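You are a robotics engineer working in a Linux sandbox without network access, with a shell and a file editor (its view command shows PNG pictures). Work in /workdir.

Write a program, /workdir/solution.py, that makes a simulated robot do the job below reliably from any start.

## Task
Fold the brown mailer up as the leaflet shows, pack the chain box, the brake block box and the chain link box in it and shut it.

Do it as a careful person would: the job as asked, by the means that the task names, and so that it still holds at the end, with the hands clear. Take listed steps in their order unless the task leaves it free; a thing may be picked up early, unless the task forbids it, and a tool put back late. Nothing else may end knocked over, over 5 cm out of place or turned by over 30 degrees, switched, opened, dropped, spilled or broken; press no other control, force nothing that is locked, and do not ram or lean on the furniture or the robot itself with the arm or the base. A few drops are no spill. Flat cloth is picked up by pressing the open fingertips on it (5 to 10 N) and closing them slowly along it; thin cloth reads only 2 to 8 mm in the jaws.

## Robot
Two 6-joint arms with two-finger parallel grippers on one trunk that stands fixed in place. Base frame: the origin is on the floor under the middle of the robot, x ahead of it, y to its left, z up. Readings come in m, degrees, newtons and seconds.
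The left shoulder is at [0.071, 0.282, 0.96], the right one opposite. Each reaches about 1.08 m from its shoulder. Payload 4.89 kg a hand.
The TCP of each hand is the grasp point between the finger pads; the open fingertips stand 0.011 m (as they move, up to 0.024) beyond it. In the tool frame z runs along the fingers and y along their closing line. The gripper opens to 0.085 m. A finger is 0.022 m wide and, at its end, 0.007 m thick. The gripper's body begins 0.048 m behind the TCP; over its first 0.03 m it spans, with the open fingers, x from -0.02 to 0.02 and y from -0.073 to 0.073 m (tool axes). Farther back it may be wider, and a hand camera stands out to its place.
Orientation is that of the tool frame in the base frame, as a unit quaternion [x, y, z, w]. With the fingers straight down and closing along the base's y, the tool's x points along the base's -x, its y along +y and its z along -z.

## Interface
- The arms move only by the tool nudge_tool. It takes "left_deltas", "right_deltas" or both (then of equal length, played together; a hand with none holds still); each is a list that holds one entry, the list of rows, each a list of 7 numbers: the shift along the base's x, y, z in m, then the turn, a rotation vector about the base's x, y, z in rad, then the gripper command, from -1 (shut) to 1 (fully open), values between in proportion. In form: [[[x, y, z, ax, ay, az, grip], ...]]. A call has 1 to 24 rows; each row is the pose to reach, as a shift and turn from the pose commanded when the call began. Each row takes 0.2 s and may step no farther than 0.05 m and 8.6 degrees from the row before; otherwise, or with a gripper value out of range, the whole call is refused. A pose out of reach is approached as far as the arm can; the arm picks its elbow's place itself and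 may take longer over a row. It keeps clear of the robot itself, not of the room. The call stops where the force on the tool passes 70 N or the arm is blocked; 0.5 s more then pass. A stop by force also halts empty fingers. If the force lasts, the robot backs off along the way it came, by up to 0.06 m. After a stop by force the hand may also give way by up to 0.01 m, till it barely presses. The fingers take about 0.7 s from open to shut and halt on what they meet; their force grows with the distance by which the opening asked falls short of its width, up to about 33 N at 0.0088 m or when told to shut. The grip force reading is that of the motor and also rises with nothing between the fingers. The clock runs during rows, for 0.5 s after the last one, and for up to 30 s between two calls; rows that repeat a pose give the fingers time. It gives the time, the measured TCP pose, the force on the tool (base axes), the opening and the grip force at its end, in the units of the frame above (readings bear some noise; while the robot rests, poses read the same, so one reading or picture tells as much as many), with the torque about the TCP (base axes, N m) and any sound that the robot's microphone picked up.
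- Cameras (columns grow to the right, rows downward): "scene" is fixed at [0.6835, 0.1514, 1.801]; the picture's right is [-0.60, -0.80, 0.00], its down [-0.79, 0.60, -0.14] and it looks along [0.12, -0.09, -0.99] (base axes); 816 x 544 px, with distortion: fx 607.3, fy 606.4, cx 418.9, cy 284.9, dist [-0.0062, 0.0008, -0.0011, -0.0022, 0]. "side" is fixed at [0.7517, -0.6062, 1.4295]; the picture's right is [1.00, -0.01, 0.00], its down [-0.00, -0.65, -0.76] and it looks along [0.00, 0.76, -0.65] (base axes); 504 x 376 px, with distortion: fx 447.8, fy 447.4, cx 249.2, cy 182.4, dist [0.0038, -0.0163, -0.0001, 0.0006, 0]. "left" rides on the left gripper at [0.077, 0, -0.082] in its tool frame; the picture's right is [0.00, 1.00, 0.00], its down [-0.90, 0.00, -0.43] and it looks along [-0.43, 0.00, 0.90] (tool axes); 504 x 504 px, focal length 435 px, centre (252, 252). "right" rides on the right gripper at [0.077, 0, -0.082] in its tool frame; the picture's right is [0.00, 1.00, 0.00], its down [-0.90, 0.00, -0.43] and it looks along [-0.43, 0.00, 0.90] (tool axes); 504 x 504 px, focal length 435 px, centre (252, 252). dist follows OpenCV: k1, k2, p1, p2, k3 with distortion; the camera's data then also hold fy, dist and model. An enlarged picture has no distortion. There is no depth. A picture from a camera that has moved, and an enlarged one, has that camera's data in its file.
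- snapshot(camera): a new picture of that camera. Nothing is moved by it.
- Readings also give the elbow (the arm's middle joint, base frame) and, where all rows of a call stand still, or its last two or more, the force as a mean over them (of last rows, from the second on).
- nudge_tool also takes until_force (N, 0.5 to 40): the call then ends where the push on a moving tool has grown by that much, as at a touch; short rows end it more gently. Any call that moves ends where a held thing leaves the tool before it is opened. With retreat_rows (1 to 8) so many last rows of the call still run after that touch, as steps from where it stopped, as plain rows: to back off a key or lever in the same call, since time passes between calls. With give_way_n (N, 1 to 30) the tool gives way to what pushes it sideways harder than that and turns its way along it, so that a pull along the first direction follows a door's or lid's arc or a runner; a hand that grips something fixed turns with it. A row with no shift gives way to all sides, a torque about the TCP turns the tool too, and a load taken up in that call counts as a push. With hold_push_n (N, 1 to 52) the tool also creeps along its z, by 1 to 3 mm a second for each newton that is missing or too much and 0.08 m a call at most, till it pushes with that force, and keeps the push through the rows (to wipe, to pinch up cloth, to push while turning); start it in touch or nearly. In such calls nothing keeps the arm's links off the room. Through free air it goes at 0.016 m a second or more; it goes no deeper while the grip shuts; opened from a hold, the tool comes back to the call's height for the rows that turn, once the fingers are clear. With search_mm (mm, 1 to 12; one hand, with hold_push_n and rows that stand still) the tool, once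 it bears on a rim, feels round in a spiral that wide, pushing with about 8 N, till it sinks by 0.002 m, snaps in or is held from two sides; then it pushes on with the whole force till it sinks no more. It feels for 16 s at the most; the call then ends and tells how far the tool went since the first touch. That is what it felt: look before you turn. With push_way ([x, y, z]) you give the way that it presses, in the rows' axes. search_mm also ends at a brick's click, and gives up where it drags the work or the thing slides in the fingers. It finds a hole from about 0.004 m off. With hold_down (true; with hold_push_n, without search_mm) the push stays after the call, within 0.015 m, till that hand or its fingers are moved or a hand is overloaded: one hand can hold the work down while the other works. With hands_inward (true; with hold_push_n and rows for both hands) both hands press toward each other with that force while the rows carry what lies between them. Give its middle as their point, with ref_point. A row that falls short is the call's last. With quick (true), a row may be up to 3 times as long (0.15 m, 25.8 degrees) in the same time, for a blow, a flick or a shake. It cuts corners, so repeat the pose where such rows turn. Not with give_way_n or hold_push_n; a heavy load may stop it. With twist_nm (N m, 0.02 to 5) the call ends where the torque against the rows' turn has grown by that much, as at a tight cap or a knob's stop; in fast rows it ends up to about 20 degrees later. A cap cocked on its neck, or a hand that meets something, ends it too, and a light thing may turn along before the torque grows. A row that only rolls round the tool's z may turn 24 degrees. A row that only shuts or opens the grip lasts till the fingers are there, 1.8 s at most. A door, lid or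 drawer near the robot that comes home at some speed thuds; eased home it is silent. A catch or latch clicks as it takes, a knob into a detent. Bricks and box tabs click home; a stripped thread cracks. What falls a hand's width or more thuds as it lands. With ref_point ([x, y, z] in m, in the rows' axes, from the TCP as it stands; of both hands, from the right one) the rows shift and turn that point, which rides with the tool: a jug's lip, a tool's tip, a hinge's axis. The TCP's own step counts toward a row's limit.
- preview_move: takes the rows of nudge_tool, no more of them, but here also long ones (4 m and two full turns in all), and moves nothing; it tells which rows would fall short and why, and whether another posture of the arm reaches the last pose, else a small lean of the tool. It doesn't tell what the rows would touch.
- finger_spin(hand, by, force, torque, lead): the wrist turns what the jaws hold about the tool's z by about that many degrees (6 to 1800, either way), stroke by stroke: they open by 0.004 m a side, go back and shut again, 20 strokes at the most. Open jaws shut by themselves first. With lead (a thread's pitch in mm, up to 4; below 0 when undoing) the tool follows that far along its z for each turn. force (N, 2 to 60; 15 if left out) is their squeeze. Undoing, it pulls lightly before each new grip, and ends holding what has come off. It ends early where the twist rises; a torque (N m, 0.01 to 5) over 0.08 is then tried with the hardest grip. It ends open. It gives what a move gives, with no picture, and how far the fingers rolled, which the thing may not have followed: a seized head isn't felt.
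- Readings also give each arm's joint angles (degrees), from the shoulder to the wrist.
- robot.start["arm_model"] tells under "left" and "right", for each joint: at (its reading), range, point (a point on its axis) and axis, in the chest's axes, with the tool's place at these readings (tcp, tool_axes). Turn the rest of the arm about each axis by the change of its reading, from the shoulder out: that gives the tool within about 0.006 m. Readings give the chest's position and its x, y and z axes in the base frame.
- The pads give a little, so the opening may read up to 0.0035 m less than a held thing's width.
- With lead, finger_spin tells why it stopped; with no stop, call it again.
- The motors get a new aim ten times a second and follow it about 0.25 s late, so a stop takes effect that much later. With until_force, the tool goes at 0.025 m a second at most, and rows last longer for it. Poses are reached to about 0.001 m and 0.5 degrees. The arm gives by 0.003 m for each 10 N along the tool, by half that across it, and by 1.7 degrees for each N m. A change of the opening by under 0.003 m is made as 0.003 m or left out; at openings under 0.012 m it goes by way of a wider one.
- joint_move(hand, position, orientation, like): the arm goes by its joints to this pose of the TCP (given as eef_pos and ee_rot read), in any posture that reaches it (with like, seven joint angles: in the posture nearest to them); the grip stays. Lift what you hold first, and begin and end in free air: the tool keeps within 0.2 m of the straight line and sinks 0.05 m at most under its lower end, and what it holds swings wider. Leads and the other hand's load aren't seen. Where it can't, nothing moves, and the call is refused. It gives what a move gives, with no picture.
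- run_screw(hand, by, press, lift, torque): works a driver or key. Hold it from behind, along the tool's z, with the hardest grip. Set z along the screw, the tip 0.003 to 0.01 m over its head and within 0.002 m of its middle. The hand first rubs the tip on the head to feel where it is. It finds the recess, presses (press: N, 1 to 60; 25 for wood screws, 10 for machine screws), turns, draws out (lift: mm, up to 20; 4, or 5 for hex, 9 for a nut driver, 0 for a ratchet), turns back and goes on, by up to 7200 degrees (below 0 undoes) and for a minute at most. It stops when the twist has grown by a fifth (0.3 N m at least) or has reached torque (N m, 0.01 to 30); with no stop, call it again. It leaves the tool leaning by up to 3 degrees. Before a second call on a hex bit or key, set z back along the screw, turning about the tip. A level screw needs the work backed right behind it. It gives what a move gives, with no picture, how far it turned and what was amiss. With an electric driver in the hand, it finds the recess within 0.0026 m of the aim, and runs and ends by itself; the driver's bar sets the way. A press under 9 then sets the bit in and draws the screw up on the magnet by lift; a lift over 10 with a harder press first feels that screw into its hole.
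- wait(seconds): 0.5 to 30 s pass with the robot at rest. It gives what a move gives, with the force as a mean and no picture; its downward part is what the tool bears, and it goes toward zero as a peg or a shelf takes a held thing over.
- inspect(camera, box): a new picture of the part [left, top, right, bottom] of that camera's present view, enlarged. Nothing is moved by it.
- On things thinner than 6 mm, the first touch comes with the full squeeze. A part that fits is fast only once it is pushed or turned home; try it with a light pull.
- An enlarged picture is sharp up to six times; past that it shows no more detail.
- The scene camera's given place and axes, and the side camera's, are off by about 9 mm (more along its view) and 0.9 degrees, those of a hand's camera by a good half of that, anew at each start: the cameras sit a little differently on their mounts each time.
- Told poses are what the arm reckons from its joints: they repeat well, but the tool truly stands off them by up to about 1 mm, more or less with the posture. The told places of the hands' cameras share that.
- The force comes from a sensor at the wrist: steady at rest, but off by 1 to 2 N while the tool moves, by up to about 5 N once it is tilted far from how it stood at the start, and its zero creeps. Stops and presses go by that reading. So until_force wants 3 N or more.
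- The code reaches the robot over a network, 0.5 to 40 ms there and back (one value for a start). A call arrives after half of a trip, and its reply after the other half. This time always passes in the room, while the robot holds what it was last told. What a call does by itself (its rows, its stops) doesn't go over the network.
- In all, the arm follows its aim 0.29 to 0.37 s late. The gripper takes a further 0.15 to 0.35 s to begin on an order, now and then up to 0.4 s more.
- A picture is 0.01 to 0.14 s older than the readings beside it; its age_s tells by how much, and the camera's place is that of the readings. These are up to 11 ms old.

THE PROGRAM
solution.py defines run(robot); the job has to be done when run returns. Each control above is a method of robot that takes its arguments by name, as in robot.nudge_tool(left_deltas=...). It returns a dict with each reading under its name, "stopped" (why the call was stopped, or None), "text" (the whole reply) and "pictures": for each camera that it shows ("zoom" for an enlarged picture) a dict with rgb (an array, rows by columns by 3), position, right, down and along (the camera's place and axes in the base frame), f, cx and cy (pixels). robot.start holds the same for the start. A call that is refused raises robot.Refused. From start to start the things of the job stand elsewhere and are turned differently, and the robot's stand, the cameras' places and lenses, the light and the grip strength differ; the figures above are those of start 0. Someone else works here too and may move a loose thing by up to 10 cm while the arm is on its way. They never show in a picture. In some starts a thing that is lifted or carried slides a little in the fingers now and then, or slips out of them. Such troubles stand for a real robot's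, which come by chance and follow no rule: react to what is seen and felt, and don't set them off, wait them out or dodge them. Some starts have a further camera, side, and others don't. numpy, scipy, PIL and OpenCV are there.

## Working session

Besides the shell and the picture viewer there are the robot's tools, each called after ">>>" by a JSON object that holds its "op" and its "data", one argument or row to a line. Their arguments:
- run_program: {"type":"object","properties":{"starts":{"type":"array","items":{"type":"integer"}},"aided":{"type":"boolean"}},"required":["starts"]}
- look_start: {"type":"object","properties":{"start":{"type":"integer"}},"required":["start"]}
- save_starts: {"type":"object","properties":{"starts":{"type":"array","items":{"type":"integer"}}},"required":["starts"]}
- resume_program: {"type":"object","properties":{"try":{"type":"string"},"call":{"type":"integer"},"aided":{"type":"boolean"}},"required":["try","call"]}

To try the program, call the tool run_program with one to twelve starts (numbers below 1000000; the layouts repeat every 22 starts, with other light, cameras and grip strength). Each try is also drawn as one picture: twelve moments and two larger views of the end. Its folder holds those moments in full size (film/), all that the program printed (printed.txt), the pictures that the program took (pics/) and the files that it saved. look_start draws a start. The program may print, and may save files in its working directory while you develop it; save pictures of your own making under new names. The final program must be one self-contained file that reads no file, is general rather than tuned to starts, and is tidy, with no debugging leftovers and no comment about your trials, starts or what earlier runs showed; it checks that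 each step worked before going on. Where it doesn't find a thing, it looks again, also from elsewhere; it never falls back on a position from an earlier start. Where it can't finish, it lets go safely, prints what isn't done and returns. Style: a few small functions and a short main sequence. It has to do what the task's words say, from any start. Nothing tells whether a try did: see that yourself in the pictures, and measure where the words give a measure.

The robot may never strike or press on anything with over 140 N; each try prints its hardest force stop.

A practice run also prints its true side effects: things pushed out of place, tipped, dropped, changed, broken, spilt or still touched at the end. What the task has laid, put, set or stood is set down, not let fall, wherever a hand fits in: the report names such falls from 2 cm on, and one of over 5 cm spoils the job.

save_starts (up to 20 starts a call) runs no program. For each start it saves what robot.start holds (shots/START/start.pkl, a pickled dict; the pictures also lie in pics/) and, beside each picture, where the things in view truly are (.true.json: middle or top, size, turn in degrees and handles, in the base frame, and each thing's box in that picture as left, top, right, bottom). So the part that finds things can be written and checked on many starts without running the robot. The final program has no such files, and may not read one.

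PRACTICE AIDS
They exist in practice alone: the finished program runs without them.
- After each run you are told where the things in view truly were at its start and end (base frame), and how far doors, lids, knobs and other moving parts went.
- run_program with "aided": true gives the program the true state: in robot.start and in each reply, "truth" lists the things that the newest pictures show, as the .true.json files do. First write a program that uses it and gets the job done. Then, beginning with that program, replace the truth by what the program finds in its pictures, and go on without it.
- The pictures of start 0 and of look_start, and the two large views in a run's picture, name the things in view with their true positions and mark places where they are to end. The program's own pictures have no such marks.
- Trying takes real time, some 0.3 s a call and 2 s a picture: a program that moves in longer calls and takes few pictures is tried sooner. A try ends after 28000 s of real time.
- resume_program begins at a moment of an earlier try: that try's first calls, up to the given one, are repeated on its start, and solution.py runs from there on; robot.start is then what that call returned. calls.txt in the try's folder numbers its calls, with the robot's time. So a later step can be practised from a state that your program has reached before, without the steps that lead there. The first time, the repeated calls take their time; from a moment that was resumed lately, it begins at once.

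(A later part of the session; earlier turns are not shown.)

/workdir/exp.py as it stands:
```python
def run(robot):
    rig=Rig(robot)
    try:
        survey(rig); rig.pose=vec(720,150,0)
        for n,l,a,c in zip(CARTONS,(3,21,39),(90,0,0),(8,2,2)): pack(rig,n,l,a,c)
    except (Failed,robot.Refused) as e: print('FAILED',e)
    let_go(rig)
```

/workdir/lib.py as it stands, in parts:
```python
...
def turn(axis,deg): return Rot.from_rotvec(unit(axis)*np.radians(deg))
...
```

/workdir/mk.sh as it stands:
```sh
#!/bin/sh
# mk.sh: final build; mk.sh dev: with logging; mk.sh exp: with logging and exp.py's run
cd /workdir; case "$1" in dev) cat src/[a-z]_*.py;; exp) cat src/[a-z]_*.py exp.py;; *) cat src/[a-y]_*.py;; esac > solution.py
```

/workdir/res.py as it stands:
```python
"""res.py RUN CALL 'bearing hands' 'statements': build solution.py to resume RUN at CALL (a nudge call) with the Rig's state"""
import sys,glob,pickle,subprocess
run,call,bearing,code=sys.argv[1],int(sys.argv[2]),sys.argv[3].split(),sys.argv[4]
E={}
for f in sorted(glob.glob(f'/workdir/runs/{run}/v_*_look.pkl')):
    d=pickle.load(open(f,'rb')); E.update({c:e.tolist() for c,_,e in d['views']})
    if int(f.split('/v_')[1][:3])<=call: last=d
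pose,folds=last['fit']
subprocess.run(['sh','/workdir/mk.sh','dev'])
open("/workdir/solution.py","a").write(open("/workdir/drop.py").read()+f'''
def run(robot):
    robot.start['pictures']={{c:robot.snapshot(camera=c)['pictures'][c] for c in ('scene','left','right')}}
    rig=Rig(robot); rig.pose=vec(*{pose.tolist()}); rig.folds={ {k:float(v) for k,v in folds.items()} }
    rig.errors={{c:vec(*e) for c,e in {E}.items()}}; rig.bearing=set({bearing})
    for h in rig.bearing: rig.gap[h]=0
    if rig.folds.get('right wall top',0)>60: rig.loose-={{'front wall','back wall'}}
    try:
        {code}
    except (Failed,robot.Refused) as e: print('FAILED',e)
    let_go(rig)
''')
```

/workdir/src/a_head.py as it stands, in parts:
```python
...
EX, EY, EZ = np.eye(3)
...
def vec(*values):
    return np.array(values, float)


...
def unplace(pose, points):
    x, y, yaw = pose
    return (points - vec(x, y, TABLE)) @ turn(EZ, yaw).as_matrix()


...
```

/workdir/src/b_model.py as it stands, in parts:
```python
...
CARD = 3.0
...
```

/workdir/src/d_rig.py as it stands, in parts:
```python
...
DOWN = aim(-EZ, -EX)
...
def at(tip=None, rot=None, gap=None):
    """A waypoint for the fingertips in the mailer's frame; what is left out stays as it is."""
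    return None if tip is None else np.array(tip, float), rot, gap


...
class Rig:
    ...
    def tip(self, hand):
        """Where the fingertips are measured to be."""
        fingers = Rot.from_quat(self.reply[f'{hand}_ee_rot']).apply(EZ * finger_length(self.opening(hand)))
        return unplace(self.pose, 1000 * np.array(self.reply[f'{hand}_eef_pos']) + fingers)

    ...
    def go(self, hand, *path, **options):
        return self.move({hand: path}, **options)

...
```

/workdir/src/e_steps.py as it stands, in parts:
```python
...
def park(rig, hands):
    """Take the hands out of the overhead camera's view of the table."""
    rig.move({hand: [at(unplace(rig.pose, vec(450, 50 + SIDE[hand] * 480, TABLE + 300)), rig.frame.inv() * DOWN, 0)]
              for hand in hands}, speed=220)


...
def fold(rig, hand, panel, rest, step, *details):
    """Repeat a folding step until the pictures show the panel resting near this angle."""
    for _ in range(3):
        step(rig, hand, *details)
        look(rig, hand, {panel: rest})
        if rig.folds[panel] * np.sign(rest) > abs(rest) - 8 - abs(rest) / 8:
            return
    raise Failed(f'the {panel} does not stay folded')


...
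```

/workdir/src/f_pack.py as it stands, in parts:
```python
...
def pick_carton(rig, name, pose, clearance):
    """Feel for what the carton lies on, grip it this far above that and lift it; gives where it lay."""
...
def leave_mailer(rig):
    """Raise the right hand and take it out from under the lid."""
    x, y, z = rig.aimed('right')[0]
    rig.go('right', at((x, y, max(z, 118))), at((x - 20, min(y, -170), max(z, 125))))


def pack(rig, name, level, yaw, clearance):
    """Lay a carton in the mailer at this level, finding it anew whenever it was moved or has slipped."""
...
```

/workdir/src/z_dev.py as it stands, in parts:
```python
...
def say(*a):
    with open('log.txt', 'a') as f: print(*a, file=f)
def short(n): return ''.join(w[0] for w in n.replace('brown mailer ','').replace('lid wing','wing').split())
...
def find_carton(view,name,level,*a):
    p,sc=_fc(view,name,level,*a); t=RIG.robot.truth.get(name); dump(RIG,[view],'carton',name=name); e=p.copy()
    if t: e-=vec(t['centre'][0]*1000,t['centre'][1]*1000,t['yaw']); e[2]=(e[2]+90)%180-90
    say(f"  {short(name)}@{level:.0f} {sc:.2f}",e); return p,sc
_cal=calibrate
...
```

```bash
cd /workdir && cat > drop.py <<'E'
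def drop(rig,name,yaw,clear,x,y,z,way=(0,1,0)):
    pose=search_carton(rig,name); pick_carton(rig,name,pose,clear); rig.loaded=False
    p=vec(x,y,z); w=vec(*way)*30; g=rig.gap['right']; sq=turn(EZ,yaw)*DOWN
    rig.go('right',at((*rig.tip('right')[:2],z)),at(p-2*w,sq)); rig.go('right',at(p-w,gap=g+9),at(p),at(p+w))
    leave_mailer(rig); park(rig,['right']); t=rig.robot.truth[name]
    say('DROP',(x,y,z),name,unplace(rig.pose,vec(*t['centre'])*1000),t['yaw'],t['tilt'])
def P(rig,k): pack(rig,*{'c':('chain box', CARD, 90, 9.5),'b':('brake block box', CARD + 18, 0, 2),'l':('chain link box', CARD + 36, 0, 2)}[k])
def D(rig,k,*a): drop(rig,*{'c':('chain box', 90, 9.5),'b':('brake block box', 0, 2),'l':('chain link box', 0, 2)}[k],*a)
E
sed -i 's/say(f"  {short(name)}@{level:.0f} {sc:.2f}",e); return p,sc/return p,sc/' src/z_dev.py && cat >> src/z_dev.py <<'E'
def _err(name,p):
    t=RIG.robot.truth.get(name); e=p.copy()
    if t: e-=vec(t['centre'][0]*1000,t['centre'][1]*1000,t['yaw']); e[2]=(e[2]+90)%180-90
    return e
_sc=spot_carton
def spot_carton(rig,name,levels):
    p,sc,level=_sc(rig,name,levels); say(f"  {short(name)}@{level:.0f} {sc:.2f}",_err(name,p)); return p,sc,level
_se=search_carton
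def search_carton(rig,name):
    p=_se(rig,name); say(f"  search {short(name)}",_err(name,p)); return p
E
python3 res.py 070_start63 209 left "D(rig,'c',-4,-200,85); P(rig,'c'); D(rig,'b',60,-250,48,(-1,0,0)); P(rig,'b'); D(rig,'l',-4,-150,98); P(rig,'l'); look(rig,'right')"
```

```text
(no output)
```

>>> {"op": "resume_program", "data": {
  "try": "070_start63",
  "call": 209,
  "aided": true
}}

```text
start 63: the program ran to its end; ended at 497 s after 21 calls; force stops 0; side effects: none; picture: runs/074_start63/film.png
truly, at the start (base frame, m): brown mailer middle [0.722, 0.28, 0.741], turned -75.0 degrees; chain box middle [0.785, -0.078, 0.758], turned 100.0 degrees; brown mailer inside top [0.726, 0.281, 0.743], turned -75.0 degrees; brake block box middle [0.871, -0.062, 0.758], turned 95.0 degrees; chain link box middle [0.957, -0.059, 0.757], turned 102.0 degrees; brown mailer left wall top middle [0.678, 0.444, 0.741], turned to 0.0 degrees (shut 90.0, open 0.0); brown mailer left outer wall middle [0.688, 0.405, 0.741], turned to -0.0 degrees (shut 90.0, open 0.0); brown mailer left front ear middle [0.604, 0.367, 0.741], turned to -0.0 degrees (shut 90.0, open 0.0); brown mailer left inner wall middle [0.668, 0.482, 0.741], turned to 0.0 degrees (shut 90.0, open 0.0); brown mailer left back ear middle [0.781, 0.414, 0.741], turned to 0.0 degrees (shut 90.0, open 0.0); brown mailer front wall middle [0.632, 0.256, 0.741], turned to 0.0 degrees (shut 90.0, open 0.0); brown mailer back wall middle [0.812, 0.304, 0.741], turned to -0.0 degrees (shut 90.0, open 0.0); brown mailer left lid wing middle [0.872, 0.432, 0.741], turned to 0.0 degrees (shut 90.0, open 0.0); brown mailer right front ear middle [0.663, 0.145, 0.741], turned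 to -0.0 degrees (shut 90.0, open 0.0); brown mailer lid middle [0.9, 0.327, 0.741], turned to -0.0 degrees (shut 90.0, open 0.0); brown mailer right outer wall middle [0.755, 0.154, 0.741], turned to -0.0 degrees (shut 90.0, open 0.0)
truly, at the end (base frame, m): brown mailer middle [0.668, 0.204, 0.741], turned -90.0 degrees; chain box middle [0.785, -0.079, 0.758], turned 100.0 degrees; brown mailer inside top [0.672, 0.204, 0.743], turned -90.0 degrees; brake block box middle [0.871, -0.062, 0.758], turned 95.0 degrees; chain link box middle [0.957, -0.059, 0.757], turned 102.0 degrees; brown mailer left wall top middle [0.668, 0.294, 0.814], turned to 92.4 degrees (shut 90.0, open 0.0); brown mailer left lid wing middle [0.736, 0.313, 0.868], turned to 5.3 degrees (shut 90.0, open 0.0); brown mailer left front ear middle [0.637, 0.294, 0.777], turned to 89.5 degrees (shut 90.0, open 0.0); brown mailer left outer wall middle [0.668, 0.298, 0.778], turned to 89.6 degrees (shut 90.0, open 0.0); brown mailer left inner wall middle [0.668, 0.291, 0.778], turned to 87.0 degrees (shut 90.0, open 0.0)
truly, parts that move: brown mailer left wall top turns from 90 (shut) to 0 (open) degrees: 0 at the start, 0 to 93.5 on the way, 92.4 at the end; brown mailer left outer wall turns from 90 (shut) to 0 (open) degrees: -0 at the start, -0 to 89.9 on the way, 89.6 at the end; brown mailer left front ear turns from 90 (shut) to 0 (open) degrees: -0 at the start, -0 to 89.5 on the way, 89.5 at the end; brown mailer left inner wall turns from 90 (shut) to 0 (open) degrees: 0 at the start, 0 to 87 on the way, 87 at the end; brown mailer left back ear turns from 90 (shut) to 0 (open) degrees: 0 at the start, 0 to 0 on the way, 0 at the end; brown mailer front wall turns from 90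 (shut) to 0 (open) degrees: 0 at the start, 0 to 89.7 on the way, 89.7 at the end; brown mailer back wall turns from 90 (shut) to 0 (open) degrees: -0 at the start, -0 to 90.4 on the way, 90.4 at the end; brown mailer left lid wing turns from 90 (shut) to 0 (open) degrees: 0 at the start, 0 to 5.3 on the way, 5.3 at the end
FAILED the carton is not in the fingers
```

```bash
cd /workdir && ./G 074_start63; cat runs/074_start63/printed.txt | tail
```

```text
1 park:2 R(-212,-637,299) M=1,1,0 bw=90 fw=90 l=-15 lfe=90 liw=87 low=90 lw=5 lwt=94 rfe=90 riw=88 row=90 rwt=92
  search cb [-1.5 -0.5  0. ]
3 close_in:4 R(117,-282,109) o72.4 M=1,1,1 rw=-1
  cb@9 1.36 [ 1.  -2.2  0. ]
5 close_in:4 R(120,-283,44) o72.4
  cb@9 1.38 [ 0.6 -3.7  0. ]
7 close_in:10 R(119,-285,40) o72.4
8 pick_carton:11 R(119,-285,9) o72.8 lwt=93 >> touch11
9 pick_carton:17 R(119,-285,19) o51.6 cb=(119,-283,20)
10 pick_carton:19 R(119,-285,49) o48.0 cb=(119,-283,18) >> stopped in row 2 (right hand): the held thing left the tool
11 release:4 R(118,-285,48) o62.8
12 back_out:1 R(118,-285,118) o62.8
13 rise:2 R(-1,-285,239) o62.8
14 park:2 R(-213,-637,299) M=1,1,0
15 release:4 L(-26,91,49) o24.8 M=0,-1,1 lwt=92
16 back_out:1 L(-66,91,106) o24.8 M=-1,-1,1 tf=-1
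17 rise:2 L(-67,92,240) o24.8
18 park:2 L(-224,323,300)
FAILED the carton is not in the fingers
```

```bash
cd /workdir && python3 - <<'E'
s=open('drop.py').read()
s=s.replace("    pose=search_carton(rig,name); pick_carton(rig,name,pose,clear); rig.loaded=False\n","""    for _ in range(3):
        try: pose=search_carton(rig,name); pick_carton(rig,name,pose,clear); break
        except Lost: leave_mailer(rig)
    rig.loaded=False
""")
open('drop.py','w').write(s)
E
python3 res.py 070_start63 209 left "D(rig,'c',-4,-200,85); P(rig,'c'); D(rig,'b',60,-250,48,(-1,0,0)); P(rig,'b'); D(rig,'l',-4,-150,98); P(rig,'l'); look(rig,'right')"
```

```text
(no output)
```

>>> {"op": "resume_program", "data": {
  "try": "070_start63",
  "call": 209,
  "aided": true
}}

```text
start 63: the program ran to its end; ended at 748 s after 141 calls; force stops 0; side effects: none; picture: runs/075_start63/film.png
truly, at the start (base frame, m): brown mailer middle [0.722, 0.28, 0.741], turned -75.0 degrees; chain box middle [0.785, -0.078, 0.758], turned 100.0 degrees; brown mailer inside top [0.726, 0.281, 0.743], turned -75.0 degrees; brake block box middle [0.871, -0.062, 0.758], turned 95.0 degrees; chain link box middle [0.957, -0.059, 0.757], turned 102.0 degrees; brown mailer left wall top middle [0.678, 0.444, 0.741], turned to 0.0 degrees (shut 90.0, open 0.0); brown mailer left outer wall middle [0.688, 0.405, 0.741], turned to -0.0 degrees (shut 90.0, open 0.0); brown mailer left front ear middle [0.604, 0.367, 0.741], turned to -0.0 degrees (shut 90.0, open 0.0); brown mailer left inner wall middle [0.668, 0.482, 0.741], turned to 0.0 degrees (shut 90.0, open 0.0); brown mailer left back ear middle [0.781, 0.414, 0.741], turned to 0.0 degrees (shut 90.0, open 0.0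); brown mailer front wall middle [0.632, 0.256, 0.741], turned to 0.0 degrees (shut 90.0, open 0.0); brown mailer back wall middle [0.812, 0.304, 0.741], turned to -0.0 degrees (shut 90.0, open 0.0); brown mailer left lid wing middle [0.872, 0.432, 0.741], turned to 0.0 degrees (shut 90.0, open 0.0); brown mailer right front ear middle [0.663, 0.145, 0.741], turned to -0.0 degrees (shut 90.0, open 0.0); brown mailer lid middle [0.9, 0.327, 0.741], turned to -0.0 degrees (shut 90.0, open 0.0); brown mailer right outer wall middle [0.755, 0.154, 0.741], turned to -0.0 degrees (shut 90.0, open 0.0)
truly, at the end (base frame, m): brown mailer middle [0.667, 0.215, 0.741], turned -89.0 degrees; chain box middle [0.666, 0.207, 0.752], turned 89.0 degrees; brown mailer inside top [0.671, 0.215, 0.743], turned -89.0 degrees; brake block box middle [0.669, 0.204, 0.77], turned 0.0 degrees; chain link box middle [0.673, 0.205, 0.787], turned 0.0 degrees; brown mailer left wall top middle [0.666, 0.306, 0.815], turned to 89.1 degrees (shut 90.0, open 0.0); brown mailer left lid wing middle [0.735, 0.325, 0.868], turned to 5.4 degrees (shut 90.0, open 0.0); brown mailer left front ear middle [0.635, 0.305, 0.777], turned to 89.5 degrees (shut 90.0, open 0.0); brown mailer left outer wall middle [0.666, 0.309, 0.778], turned to 89.6 degrees (shut 90.0, open 0.0); brown mailer left inner wall middle [0.666, 0.302, 0.779], turned to 90.3 degrees (shut 90.0, open 0.0)
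truly, parts that move: brown mailer left wall top turns from 90 (shut) to 0 (open) degrees: 0 at the start, 0 to 93.5 on the way, 89.1 at the end; brown mailer left outer wall turns from 90 (shut) to 0 (open) degrees: -0 at the start, -0 to 89.9 on the way, 89.6 at the end; brown mailer left front ear turns from 90 (shut) to 0 (open) degrees: -0 at the start, -0 to 89.5 on the way, 89.5 at the end; brown mailer left inner wall turns from 90 (shut) to 0 (open) degrees: 0 at the start, 0 to 90.3 on the way, 90.3 at the end; brown mailer left back ear turns from 90 (shut) to 0 (open) degrees: 0 at the start, 0 to 0 on the way, 0 at the end; brown mailer front wall turns from 90 (shut) to 0 (open) degrees: 0 at the start, 0 to 90.2 on the way, 89.8 at the end; brown mailer back wall turns from 90 (shut) to 0 (open) degrees: -0 at the start, -0 to 90.4 on the way, 89.5 at the end; brown mailer left lid wing turns from 90 (shut) to 0 (open) degrees: 0 at the start, 0 to 5.4 on the way, 5.4 at the end
Looking again: the carton is not in the fingers.
Looking again: the carton is not in the fingers.
```

```bash
cd /workdir && ./G 075_start63; cat runs/075_start63/printed.txt | tail
```

```text
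1 park:2 R(-213,-637,300) M=1,1,0 bw=90 fw=90 l=-15 lfe=90 liw=87 low=90 lw=5 lwt=94 rfe=90 riw=88 row=90 rwt=92
  search cb [-1.5 -0.5  0. ]
3 close_in:4 R(117,-282,109) o72.4 M=1,1,1 rw=-1
  cb@9 1.36 [ 0.9 -2.   0. ]
5 close_in:4 R(120,-283,43) o72.4
  cb@9 1.38 [ 0.6 -3.5  0. ]
7 close_in:10 R(119,-285,39) o72.4
8 pick_carton:11 R(120,-285,9) o72.8 lwt=93 >> touch11
9 pick_carton:17 R(119,-285,19) o51.6 cb=(119,-282,19)
10 pick_carton:19 R(119,-285,48) F(0,1,-3) o51.6 cb=(118,-283,49)
11 drop:6 R(-5,-260,85) F(0,1,-3) o51.6 cb=(-4,-257,86)
12 drop:6 R(-5,-170,85) o57.6 cb=(-5,-236,9)
13 leave_mailer:3 R(-25,-170,124) o57.2
14 park:2 R(-214,-638,299) M=1,1,0
DROP (-4, -200, 85) chain box [  -4.7 -236.1    9. ] 91.0 0
15 park:2 R(-214,-638,299)
  search cb [1.5 3.5 1. ]
17 close_in:4 R(-4,-233,109) o72.4
  cb@0 1.35 [ 0.2 -1.6 -1. ]
19 close_in:4 R(-5,-238,34) o72.4
  cb@0 1.32 [ 0.3 -3.5 -1. ]
21 close_in:10 R(-5,-240,30) o72.4
22 pick_carton:11 R(-5,-240,0) o72.4 >> touch10
23 pick_carton:17 R(-6,-240,9) o51.6 cb=(-6,-236,9)
24 pick_carton:19 R(-4,-239,49) o47.2 cb=(-4,-235,9)
25 leave_mailer:3 R(-4,-239,48) o46.8 >> stopped in row 1 (right hand): the held thing left the tool
26 leave_mailer:3 R(-25,-240,125) o48.8
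27 park:2 R(-212,-637,300)
  search cb [0.5 2.5 1. ]
29 close_in:4 R(-4,-233,109) o72.4
  cb@0 1.34 [-0.3 -2.5 -1. ]
31 close_in:4 R(-4,-238,34) o72.4
  cb@0 1.30 [-0.9 -3.2 -1. ]
33 close_in:10 R(-5,-239,30) o72.4
34 pick_carton:11 R(-5,-238,0) o72.4 >> touch10
35 pick_carton:17 R(-5,-238,9) o51.6
36 pick_carton:19 R(-4,-239,48) F(0,1,-3) o51.6 cb=(-4,-236,48)t1
37 lay_in_mailer:6 R(-4,-10,98) F(-1,0,-3) o51.6 cb=(-3,-7,98)t1 M=1,1,1
38 set_down:3 R(-1,-11,29) F(2,1,-2) o51.6 cb=(0,-8,29) M=1,0,0 bw=89 >> touch19
39 set_down:6 R(-1,-10,30) F(0,1,3) o57.2 cb=(1,-8,12) M=1,0,1 bw=88 l=-16
40 set_down:7 R(-4,-10,98) o57.6 bw=89
  cb@3 1.40 [-0.5 -2.  -0.5]
42 leave_mailer:3 R(-24,-170,124) o57.6
43 park:2 R(-213,-636,299)
  search bbb [-3.5  4.5 -3. ]
45 close_in:4 R(201,-259,109) o68.8
  bbb@9 1.29 [ 0.6 -1.2  0. ]
47 close_in:4 R(205,-265,43) o68.8
  bbb@9 1.23 [ 0.3 -2.4  0. ]
49 close_in:10 R(205,-266,39) o68.8
50 pick_carton:11 R(205,-266,9) o68.8 >> touch11
51 pick_carton:17 R(205,-266,11) o48.0 bbb=(205,-264,19)
52 pick_carton:19 R(205,-267,49) o48.0 bbb=(205,-265,56)
53 drop:6 R(120,-250,48) o48.0 bbb=(122,-250,56)
54 drop:6 R(30,-250,48) o53.2 bbb=(85,-250,18)
55 leave_mailer:3 R(10,-251,125) o53.2
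56 park:2 R(-213,-637,299)
DROP (60, -250, 48) brake block box [  85.4 -250.1   18. ] 0.0 0
57 park:2 R(-212,-638,300)
  search bbb [ 1.5  3.5 -4. ]
59 close_in:4 R(86,-247,108) o68.0
  bbb@9 1.31 [-1.2  0.1  0. ]
61 close_in:4 R(84,-250,43) o68.0
  bbb@9 1.27 [-2.4 -0.4  0. ]
63 close_in:10 R(83,-250,39) o68.0
64 pick_carton:11 R(83,-250,9) o68.0 >> touch11
65 pick_carton:17 R(83,-251,10) o48.0 bbb=(86,-251,18)
66 pick_carton:19 R(83,-251,49) o48.0 bbb=(85,-251,56)
67 lay_in_mailer:6 R(-5,-10,99) o48.0 bbb=(-1,-10,106)
68 set_down:3 R(0,-10,22) o48.0 bbb=(4,-10,30) rwt=91
69 set_down:6 R(0,-10,22) o54.3 bbb=(3,-10,30)
70 set_down:7 R(-4,-11,98) o54.3
  bbb@21 0.94 [-4.3  0.3  1. ]
72 leave_mailer:3 R(-24,-171,125) o54.3
73 park:2 R(-213,-638,300)
  search clb [-2.  2. -2.]
75 close_in:4 R(268,-267,109) o62.4
  clb@9 1.28 [ 0.9 -1.5  0.5]
77 close_in:4 R(286,-265,44) o62.4 bbb=(3,-11,30)
  clb@9 1.22 [ 1.2 -2.2  0.5]
79 close_in:10 R(287,-265,39) o62.4
80 shove_carton:6 R(317,-260,60)
81 shove_carton:7 R(335,-253,15)
82 shove_carton:8 R(267,-269,17) clb=(232,-275,17)
83 shove_carton:9 R(267,-271,60)
84 close_in:4 R(234,-278,109) o62.4
  clb@9 1.24 [ 1.1 -2.2  2. ]
86 close_in:4 R(233,-279,43) o62.4
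  clb@9 1.23 [ 0.9 -3.1  2. ]
88 close_in:10 R(233,-279,39) o62.4
89 pick_carton:11 R(233,-279,9) o62.4 >> touch11
90 pick_carton:17 R(233,-279,11) o42.4 clb=(233,-275,18)
91 pick_carton:19 R(233,-278,49) o42.4 clb=(232,-274,55)
92 drop:6 R(-4,-209,98) o42.4 clb=(0,-209,105)t1
93 drop:6 R(-4,-119,98) o47.6 clb=(-1,-176,8) >> heard: thud
94 leave_mailer:3 R(-23,-170,125) o47.6
95 park:2 R(-213,-637,300)
DROP (-4, -150, 98) chain link box [  -1.4 -176.1    8. ] 9.0 0
96 park:2 R(-212,-637,300)
  search clb [ 1.  4. -1.]
98 slide_box:2 L(-25,90,49) F(2,2,2) o9.6 bbb=(3,-10,30)
99 slide_box:3 L(-27,179,49) F(1,-3,4) o9.6 cb=(-2,81,12) bbb=(0,78,30) M=-1,89,0 bw=90 liw=89 lwt=92
100 slide_box:5 L(-26,90,49) F(-3,-2,16) o9.6 M=0,0,0
101 close_in:4 R(1,-262,109) o62.0 lwt=91
  clb@0 1.14 [-3.3 -0.3  1. ]
103 close_in:4 R(-4,-266,34) o62.0
  clb@0 1.26 [-4.6 -1.2 -1.5]
105 close_in:10 R(-5,-266,30) o62.0 bbb=(2,-12,30)
106 pick_carton:11 R(-5,-267,0) o62.0 >> touch10
107 pick_carton:17 R(-5,-267,2) o42.0 clb=(1,-266,9)
108 pick_carton:19 R(-5,-267,48) o39.3 clb=(0,-267,8) liw=90
109 leave_mailer:3 R(-6,-268,52) o38.0 >> stopped in row 1 (right hand): the held thing left the tool
110 leave_mailer:3 R(-25,-268,125) o38.0
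111 park:2 R(-211,-728,299)
112 search_carton:10 snap scene tf=-1
  search clb [1. 2. 1.]
113 close_in:4 R(1,-265,109) o62.0 bbb=(2,-11,30)
  clb@0 1.13 [-3.6 -1.   0.5]
115 close_in:4 R(-4,-268,33) o62.0
  clb@0 1.24 [-5.  -0.7  0.5]
117 close_in:10 R(-5,-269,30) o62.0
118 pick_carton:11 R(-5,-268,0) o62.0 lwt=90 >> touch10
119 pick_carton:17 R(-6,-268,2) o41.6 clb=(0,-267,9)
120 pick_carton:19 R(-5,-268,49) o41.6 clb=(1,-267,55) M=0,0,1
121 lay_in_mailer:3 R(-5,-320,49) o41.6 clb=(0,-319,55)
122 slide_box:2 L(-26,90,49) F(3,-1,1) o9.6 cb=(-1,-8,12) bbb=(1,-11,30) clb=(0,-319,54) M=-1,1,1
123 slide_box:3 L(-25,10,49) o9.6 cb=(0,-89,12) bbb=(2,-91,30) M=0,-80,1
124 slide_box:5 L(-26,90,49) F(0,1,14) o9.6 clb=(-1,-239,55) M=-1,0,1
125 lay_in_mailer:6 R(-4,-10,98) o41.6 clb=(1,-10,105)
126 set_down:3 R(0,-10,40) o41.6 clb=(5,-10,48)
127 set_down:6 R(1,-10,39) o48.0
128 set_down:7 R(-4,-10,98) o48.0
  clb@39 1.08 [-2.7 -1.3  1. ]
130 leave_mailer:3 R(-24,-170,125) o48.0
  fit 0.43
134 park:2 R(-215,-646,300) M=0,0,0
135 release:4 L(-26,91,49) o24.8 cb=(-1,-8,12) bbb=(1,-11,30) clb=(5,-10,47) M=-1,0,0 lwt=89
136 back_out:1 L(-66,92,107) o24.8 cb=(-2,-8,12) M=-1,0,1
137 rise:2 L(-68,93,240) o24.8
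138 park:2 L(-222,315,301)
Looking again: the carton is not in the fingers.
Looking again: the carton is not in the fingers.
```

```bash
cd /workdir && python3 res.py 070_start63 209 left "D(rig,'c',-4,-85,98); P(rig,'c'); D(rig,'l',175,-262,48,(-1,0,0)); P(rig,'b'); P(rig,'l'); look(rig,'right')"
```

```text
(no output)
```

>>> {"op": "resume_program", "data": {
  "try": "070_start63",
  "call": 209,
  "aided": true
}}

```text
start 63: the program ran to its end; ended at 759 s after 142 calls; force stops 0; side effects: none; picture: runs/076_start63/film.png
truly, at the start (base frame, m): brown mailer middle [0.722, 0.28, 0.741], turned -75.0 degrees; chain box middle [0.785, -0.078, 0.758], turned 100.0 degrees; brown mailer inside top [0.726, 0.281, 0.743], turned -75.0 degrees; brake block box middle [0.871, -0.062, 0.758], turned 95.0 degrees; chain link box middle [0.957, -0.059, 0.757], turned 102.0 degrees; brown mailer left wall top middle [0.678, 0.444, 0.741], turned to 0.0 degrees (shut 90.0, open 0.0); brown mailer left outer wall middle [0.688, 0.405, 0.741], turned to -0.0 degrees (shut 90.0, open 0.0); brown mailer left front ear middle [0.604, 0.367, 0.741], turned to -0.0 degrees (shut 90.0, open 0.0); brown mailer left inner wall middle [0.668, 0.482, 0.741], turned to 0.0 degrees (shut 90.0, open 0.0); brown mailer left back ear middle [0.781, 0.414, 0.741], turned to 0.0 degrees (shut 90.0, open 0.0); brown mailer front wall middle [0.632, 0.256, 0.741], turned to 0.0 degrees (shut 90.0, open 0.0); brown mailer back wall middle [0.812, 0.304, 0.741], turned to -0.0 degrees (shut 90.0, open 0.0); brown mailer left lid wing middle [0.872, 0.432, 0.741], turned to 0.0 degrees (shut 90.0, open 0.0); brown mailer right front ear middle [0.663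, 0.145, 0.741], turned to -0.0 degrees (shut 90.0, open 0.0); brown mailer lid middle [0.9, 0.327, 0.741], turned to -0.0 degrees (shut 90.0, open 0.0); brown mailer right outer wall middle [0.755, 0.154, 0.741], turned to -0.0 degrees (shut 90.0, open 0.0)
truly, at the end (base frame, m): brown mailer middle [0.666, 0.216, 0.741], turned -90.0 degrees; chain box middle [0.668, 0.208, 0.752], turned 90.0 degrees; brown mailer inside top [0.67, 0.216, 0.743], turned -90.0 degrees; brake block box middle [0.672, 0.205, 0.77], turned 0.0 degrees; chain link box middle [0.674, 0.205, 0.787], turned -1.0 degrees; brown mailer left wall top middle [0.666, 0.306, 0.814], turned to 90.6 degrees (shut 90.0, open 0.0); brown mailer left lid wing middle [0.736, 0.325, 0.867], turned to 5.4 degrees (shut 90.0, open 0.0); brown mailer left front ear middle [0.635, 0.305, 0.777], turned to 89.5 degrees (shut 90.0, open 0.0); brown mailer left outer wall middle [0.666, 0.309, 0.778], turned to 89.6 degrees (shut 90.0, open 0.0); brown mailer left inner wall middle [0.666, 0.302, 0.778], turned to 88.8 degrees (shut 90.0, open 0.0)
truly, parts that move: brown mailer left wall top turns from 90 (shut) to 0 (open) degrees: 0 at the start, 0 to 93.5 on the way, 90.6 at the end; brown mailer left outer wall turns from 90 (shut) to 0 (open) degrees: -0 at the start, -0 to 90 on the way, 89.6 at the end; brown mailer left front ear turns from 90 (shut) to 0 (open) degrees: -0 at the start, -0 to 89.6 on the way, 89.5 at the end; brown mailer left inner wall turns from 90 (shut) to 0 (open) degrees: 0 at the start, 0 to 88.8 on the way, 88.8 at the end; brown mailer left back ear turns from 90 (shut) to 0 (open) degrees: 0 at the start, 0 to 0 on the way, 0 at the end; brown mailer front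 wall turns from 90 (shut) to 0 (open) degrees: 0 at the start, 0 to 90.1 on the way, 89.8 at the end; brown mailer back wall turns from 90 (shut) to 0 (open) degrees: -0 at the start, -0 to 90.4 on the way, 89.5 at the end; brown mailer left lid wing turns from 90 (shut) to 0 (open) degrees: 0 at the start, 0 to 5.4 on the way, 5.4 at the end
Looking again: the fingers had no room round the brake block box.
Looking again: the fingers had no room round the brake block box.
```

```bash
cd /workdir && ./G 076_start63; cat runs/076_start63/printed.txt | tail
```

```text
1 park:2 R(-212,-637,299) M=1,1,0 bw=90 fw=90 l=-15 lfe=90 liw=87 low=90 lw=5 lwt=94 rfe=90 riw=88 row=90 rwt=92
  search cb [-1.5 -0.5  0. ]
3 close_in:4 R(117,-282,109) o72.4 M=1,1,1 rw=-1
  cb@9 1.36 [ 1.  -2.2  0. ]
5 close_in:4 R(120,-283,44) o72.4
  cb@9 1.38 [ 0.6 -3.7  0. ]
7 close_in:10 R(119,-285,40) o72.4
8 pick_carton:11 R(119,-285,9) o72.8 lwt=93 >> touch11
9 pick_carton:17 R(119,-285,19) o51.6 cb=(119,-283,19)
10 pick_carton:19 R(119,-285,49) F(0,1,-3) o51.6 cb=(118,-283,49)
11 drop:6 R(-4,-146,98) F(0,0,-3) o51.6 cb=(-4,-142,99)t1
12 drop:6 R(-5,-55,98) o57.6 cb=(11,-139,46)t43 M=2,1,1 rwt=91
13 leave_mailer:3 R(-25,-170,125) o57.6 cb=(11,-139,45)t42
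14 park:2 R(-213,-637,300)
DROP (-4, -85, 98) chain box [  11.2 -138.9   45. ] 90.0 42
15 park:2 R(-213,-637,300)
  search cb [-6.5 -6.5 10. ]
17 slide_box:2 L(-25,91,49) F(2,1,3) o9.6 cb=(10,-139,45)t42 M=1,1,1
18 slide_box:3 L(-27,180,49) F(1,-2,3) o9.6 cb=(11,-143,9) M=-1,91,1
19 slide_box:5 L(-26,90,49) F(0,-1,15) o9.6 M=0,1,1
20 close_in:4 R(6,-235,109) o72.8
  cb@0 1.36 [ 0.5 -1.3  0. ]
22 close_in:4 R(13,-234,34) o72.8
  cb@0 1.37 [-0.2 -3.   0. ]
24 close_in:10 R(12,-235,30) o72.8
25 pick_carton:11 R(11,-236,0) o72.8 >> touch10
26 pick_carton:17 R(11,-236,10) o51.6 cb=(11,-233,9)
27 pick_carton:19 R(13,-236,48) F(0,1,-3) o51.6 cb=(12,-233,47)t1
28 lay_in_mailer:3 R(13,-320,48) F(0,1,-3) o51.6 cb=(13,-317,48)
29 slide_box:2 L(-27,91,49) F(2,-1,3) o9.6 cb=(13,-317,47)t1 M=-1,1,1
30 slide_box:3 L(-26,12,49) F(1,1,3) o9.6 M=-1,-78,1 liw=88 lwt=92
31 slide_box:5 L(-27,91,49) F(0,1,15) o9.6 cb=(11,-237,48)t1 M=-1,2,1
32 lay_in_mailer:6 R(-4,-10,98) F(0,0,-3) o51.6 cb=(-3,-7,97)t1
33 set_down:3 R(0,-10,26) F(0,0,-3) o51.6 cb=(0,-7,26)t1 M=-1,1,0 bw=88 l=-16 >> touch19
34 set_down:6 R(-1,-10,29) F(-2,0,4) o56.8 cb=(0,-7,12) bw=86
35 set_down:7 R(-4,-11,98) o57.2 bw=89
  cb@3 1.40 [-0.1 -1.4  1. ]
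37 leave_mailer:3 R(-24,-171,126) o57.2
38 park:2 R(-213,-647,300)
  search clb [-2.  2. -2.]
40 close_in:4 R(268,-277,109) o62.4
  clb@9 1.31 [ 0.9 -1.9  0.5]
42 close_in:4 R(286,-275,44) o62.4
  clb@9 1.23 [ 1.  -3.   0.5]
44 close_in:10 R(287,-276,40) o62.4
45 shove_carton:6 R(317,-271,61)
46 shove_carton:7 R(334,-264,16)
47 shove_carton:8 R(267,-280,18) F(2,1,2) bbb=(187,-276,18) clb=(233,-283,17)
48 shove_carton:9 R(267,-281,61) bbb=(186,-276,18) clb=(232,-283,17)
49 close_in:4 R(234,-288,110) o62.4
  clb@9 0.99 [ 0.8 -3.2  1. ]
51 close_in:4 R(232,-287,44) o62.4
  clb@9 1.08 [ 0.5 -3.6  1. ]
53 close_in:10 R(232,-287,40) o62.4
54 pick_carton:11 R(232,-287,27) o62.4 >> touch6
55 shove_carton:6 R(238,-342,60)
56 shove_carton:7 R(238,-342,15)
57 shove_carton:8 R(228,-245,16) clb=(225,-201,17)
58 shove_carton:9 R(227,-254,60)
59 leave_mailer:3 R(207,-255,125)
60 park:2 R(-212,-647,299)
  search clb [-3.  1.  1.]
62 close_in:4 R(213,-206,109) o62.0
  clb@9 1.30 [-0.3 -2.9  0. ]
64 close_in:4 R(222,-206,43) o62.0
  clb@9 1.28 [ 0.4 -3.2  0. ]
66 close_in:10 R(223,-206,39) o62.0
67 pick_carton:11 R(226,-205,13) o62.0 >> touch10
68 pick_carton:17 R(226,-205,15) o42.4 clb=(226,-201,18)
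69 pick_carton:19 R(223,-206,49) o42.4 bbb=(186,-275,18) clb=(222,-202,52)t1
70 drop:6 R(236,-262,49) o42.4 clb=(240,-262,52)t6
71 drop:6 R(146,-262,48) o47.6 clb=(206,-263,35)
72 leave_mailer:3 R(125,-261,125) o47.6
73 park:2 R(-212,-647,300)
DROP (175, -262, 48) chain link box [ 205.6 -262.5   35. ] -1.0 0
74 park:2 R(-212,-646,300)
  search bbb [-2.5  1.5  1. ]
76 close_in:4 R(183,-273,109) o68.0 M=-1,1,1
  bbb@9 0.87 [ 0.2 -3.1  0. ]
78 close_in:4 R(186,-277,43) o68.0 clb=(206,-263,36)t2
  bbb@9 0.86 [ 1.2 -6.  -2.5]
80 close_in:10 R(187,-280,38) o68.0 bbb=(185,-275,18) clb=(211,-261,35)t31
81 pick_carton:11 R(187,-281,38) o68.4 clb=(212,-262,35)t30 >> touch3
82 shove_carton:6 R(184,-216,60) clb=(212,-262,34)t29
83 shove_carton:7 R(184,-216,15)
84 shove_carton:8 R(189,-313,16) bbb=(185,-368,16)t10 clb=(234,-342,27)t27
85 shove_carton:9 R(189,-305,60) bbb=(185,-370,16)t9 clb=(235,-345,26)t25
86 leave_mailer:3 R(168,-305,125) bbb=(186,-372,16)t9 clb=(235,-346,26)t25
87 park:2 R(-212,-647,300) bbb=(186,-375,15)t9 clb=(234,-347,26)t25
  search bbb [-4.5  5.5  2. ]
89 close_in:4 R(181,-369,109) o68.4
  bbb@9 1.03 [ 0.8 -3.7 -0.5]
91 close_in:4 R(187,-378,44) o68.4
  bbb@9 0.81 [ 1.7 -7.   2. ]
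93 close_in:10 R(188,-382,40) o68.4
94 pick_carton:11 R(188,-382,37) o68.4 bbb=(185,-376,15)t9 clb=(233,-346,25)t24 >> touch3
95 shove_carton:6 R(199,-445,60) bbb=(185,-377,15)t9 clb=(232,-346,25)t25
96 shove_carton:7 R(199,-444,15)
97 shove_carton:8 R(181,-349,15) bbb=(165,-298,18) clb=(234,-321,26)t26
98 shove_carton:9 R(183,-357,60)
99 leave_mailer:3 R(163,-357,125)
100 park:2 R(-213,-646,300)
  search bbb [-2.5  0.5  0. ]
102 close_in:4 R(161,-297,108) o68.0
  bbb@9 1.19 [ 1.6 -2.   2.5]
104 close_in:4 R(166,-299,43) o68.0
  bbb@9 1.21 [ 0.9 -3.4  0. ]
106 close_in:10 R(166,-301,39) o68.0
107 pick_carton:11 R(165,-301,8) o68.4 >> touch11
108 pick_carton:17 R(166,-301,11) o48.0
109 pick_carton:19 R(166,-302,49) o48.0 bbb=(165,-299,57)t1 clb=(233,-318,17)
110 lay_in_mailer:6 R(-4,-10,98) o48.0 bbb=(0,-10,106)t1
111 set_down:3 R(0,-10,22) o48.0 bbb=(4,-10,30)
112 set_down:6 R(1,-10,23) o54.3
113 set_down:7 R(-4,-10,98) o54.3
  bbb@21 0.86 [-1.1  1.1  1. ]
115 leave_mailer:3 R(-24,-170,125) o54.3
116 park:2 R(-212,-647,300)
  search clb [-1.  1. -2.]
118 close_in:4 R(232,-317,109) o62.4
  clb@9 1.34 [-1.  -2.2  1.5]
120 close_in:4 R(232,-320,44) o62.4 liw=89
  clb@9 1.27 [-2.3 -3.5  1.5]
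122 close_in:10 R(231,-322,39) o62.4
123 pick_carton:11 R(231,-322,9) o62.4 >> touch11
124 pick_carton:17 R(231,-322,10) o41.6 clb=(234,-319,18)
125 pick_carton:19 R(231,-322,48) o41.6 clb=(234,-319,55)
126 lay_in_mailer:6 R(-4,-9,98) o41.6 clb=(0,-10,105)
127 set_down:3 R(1,-10,40) F(-1,0,3) o41.6 clb=(5,-10,47)
128 set_down:6 R(2,-10,40) o48.0 clb=(6,-10,48)
129 set_down:7 R(-4,-10,98) o48.0
  clb@39 1.07 [-3.7 -0.1  1. ]
131 leave_mailer:3 R(-23,-170,125) o48.0 clb=(6,-10,47)
132 look:5 R(-90,-114,323) clb=(6,-10,48)
  fit 0.43
135 park:2 R(-214,-646,300) M=1,1,0
136 release:4 L(-26,91,49) o24.8 cb=(1,-7,12) bbb=(5,-10,30) clb=(7,-10,47) M=0,0,0 bw=90 lwt=91
137 back_out:1 L(-66,92,107) o24.8 M=-1,1,0
138 rise:2 L(-66,93,240) o24.8 tf=-1
139 park:2 L(-220,314,300)
Looking again: the fingers had no room round the brake block box.
Looking again: the fingers had no room round the brake block box.
```

```bash
cd /workdir && sh mk.sh dev
```

```text
(no output)
```

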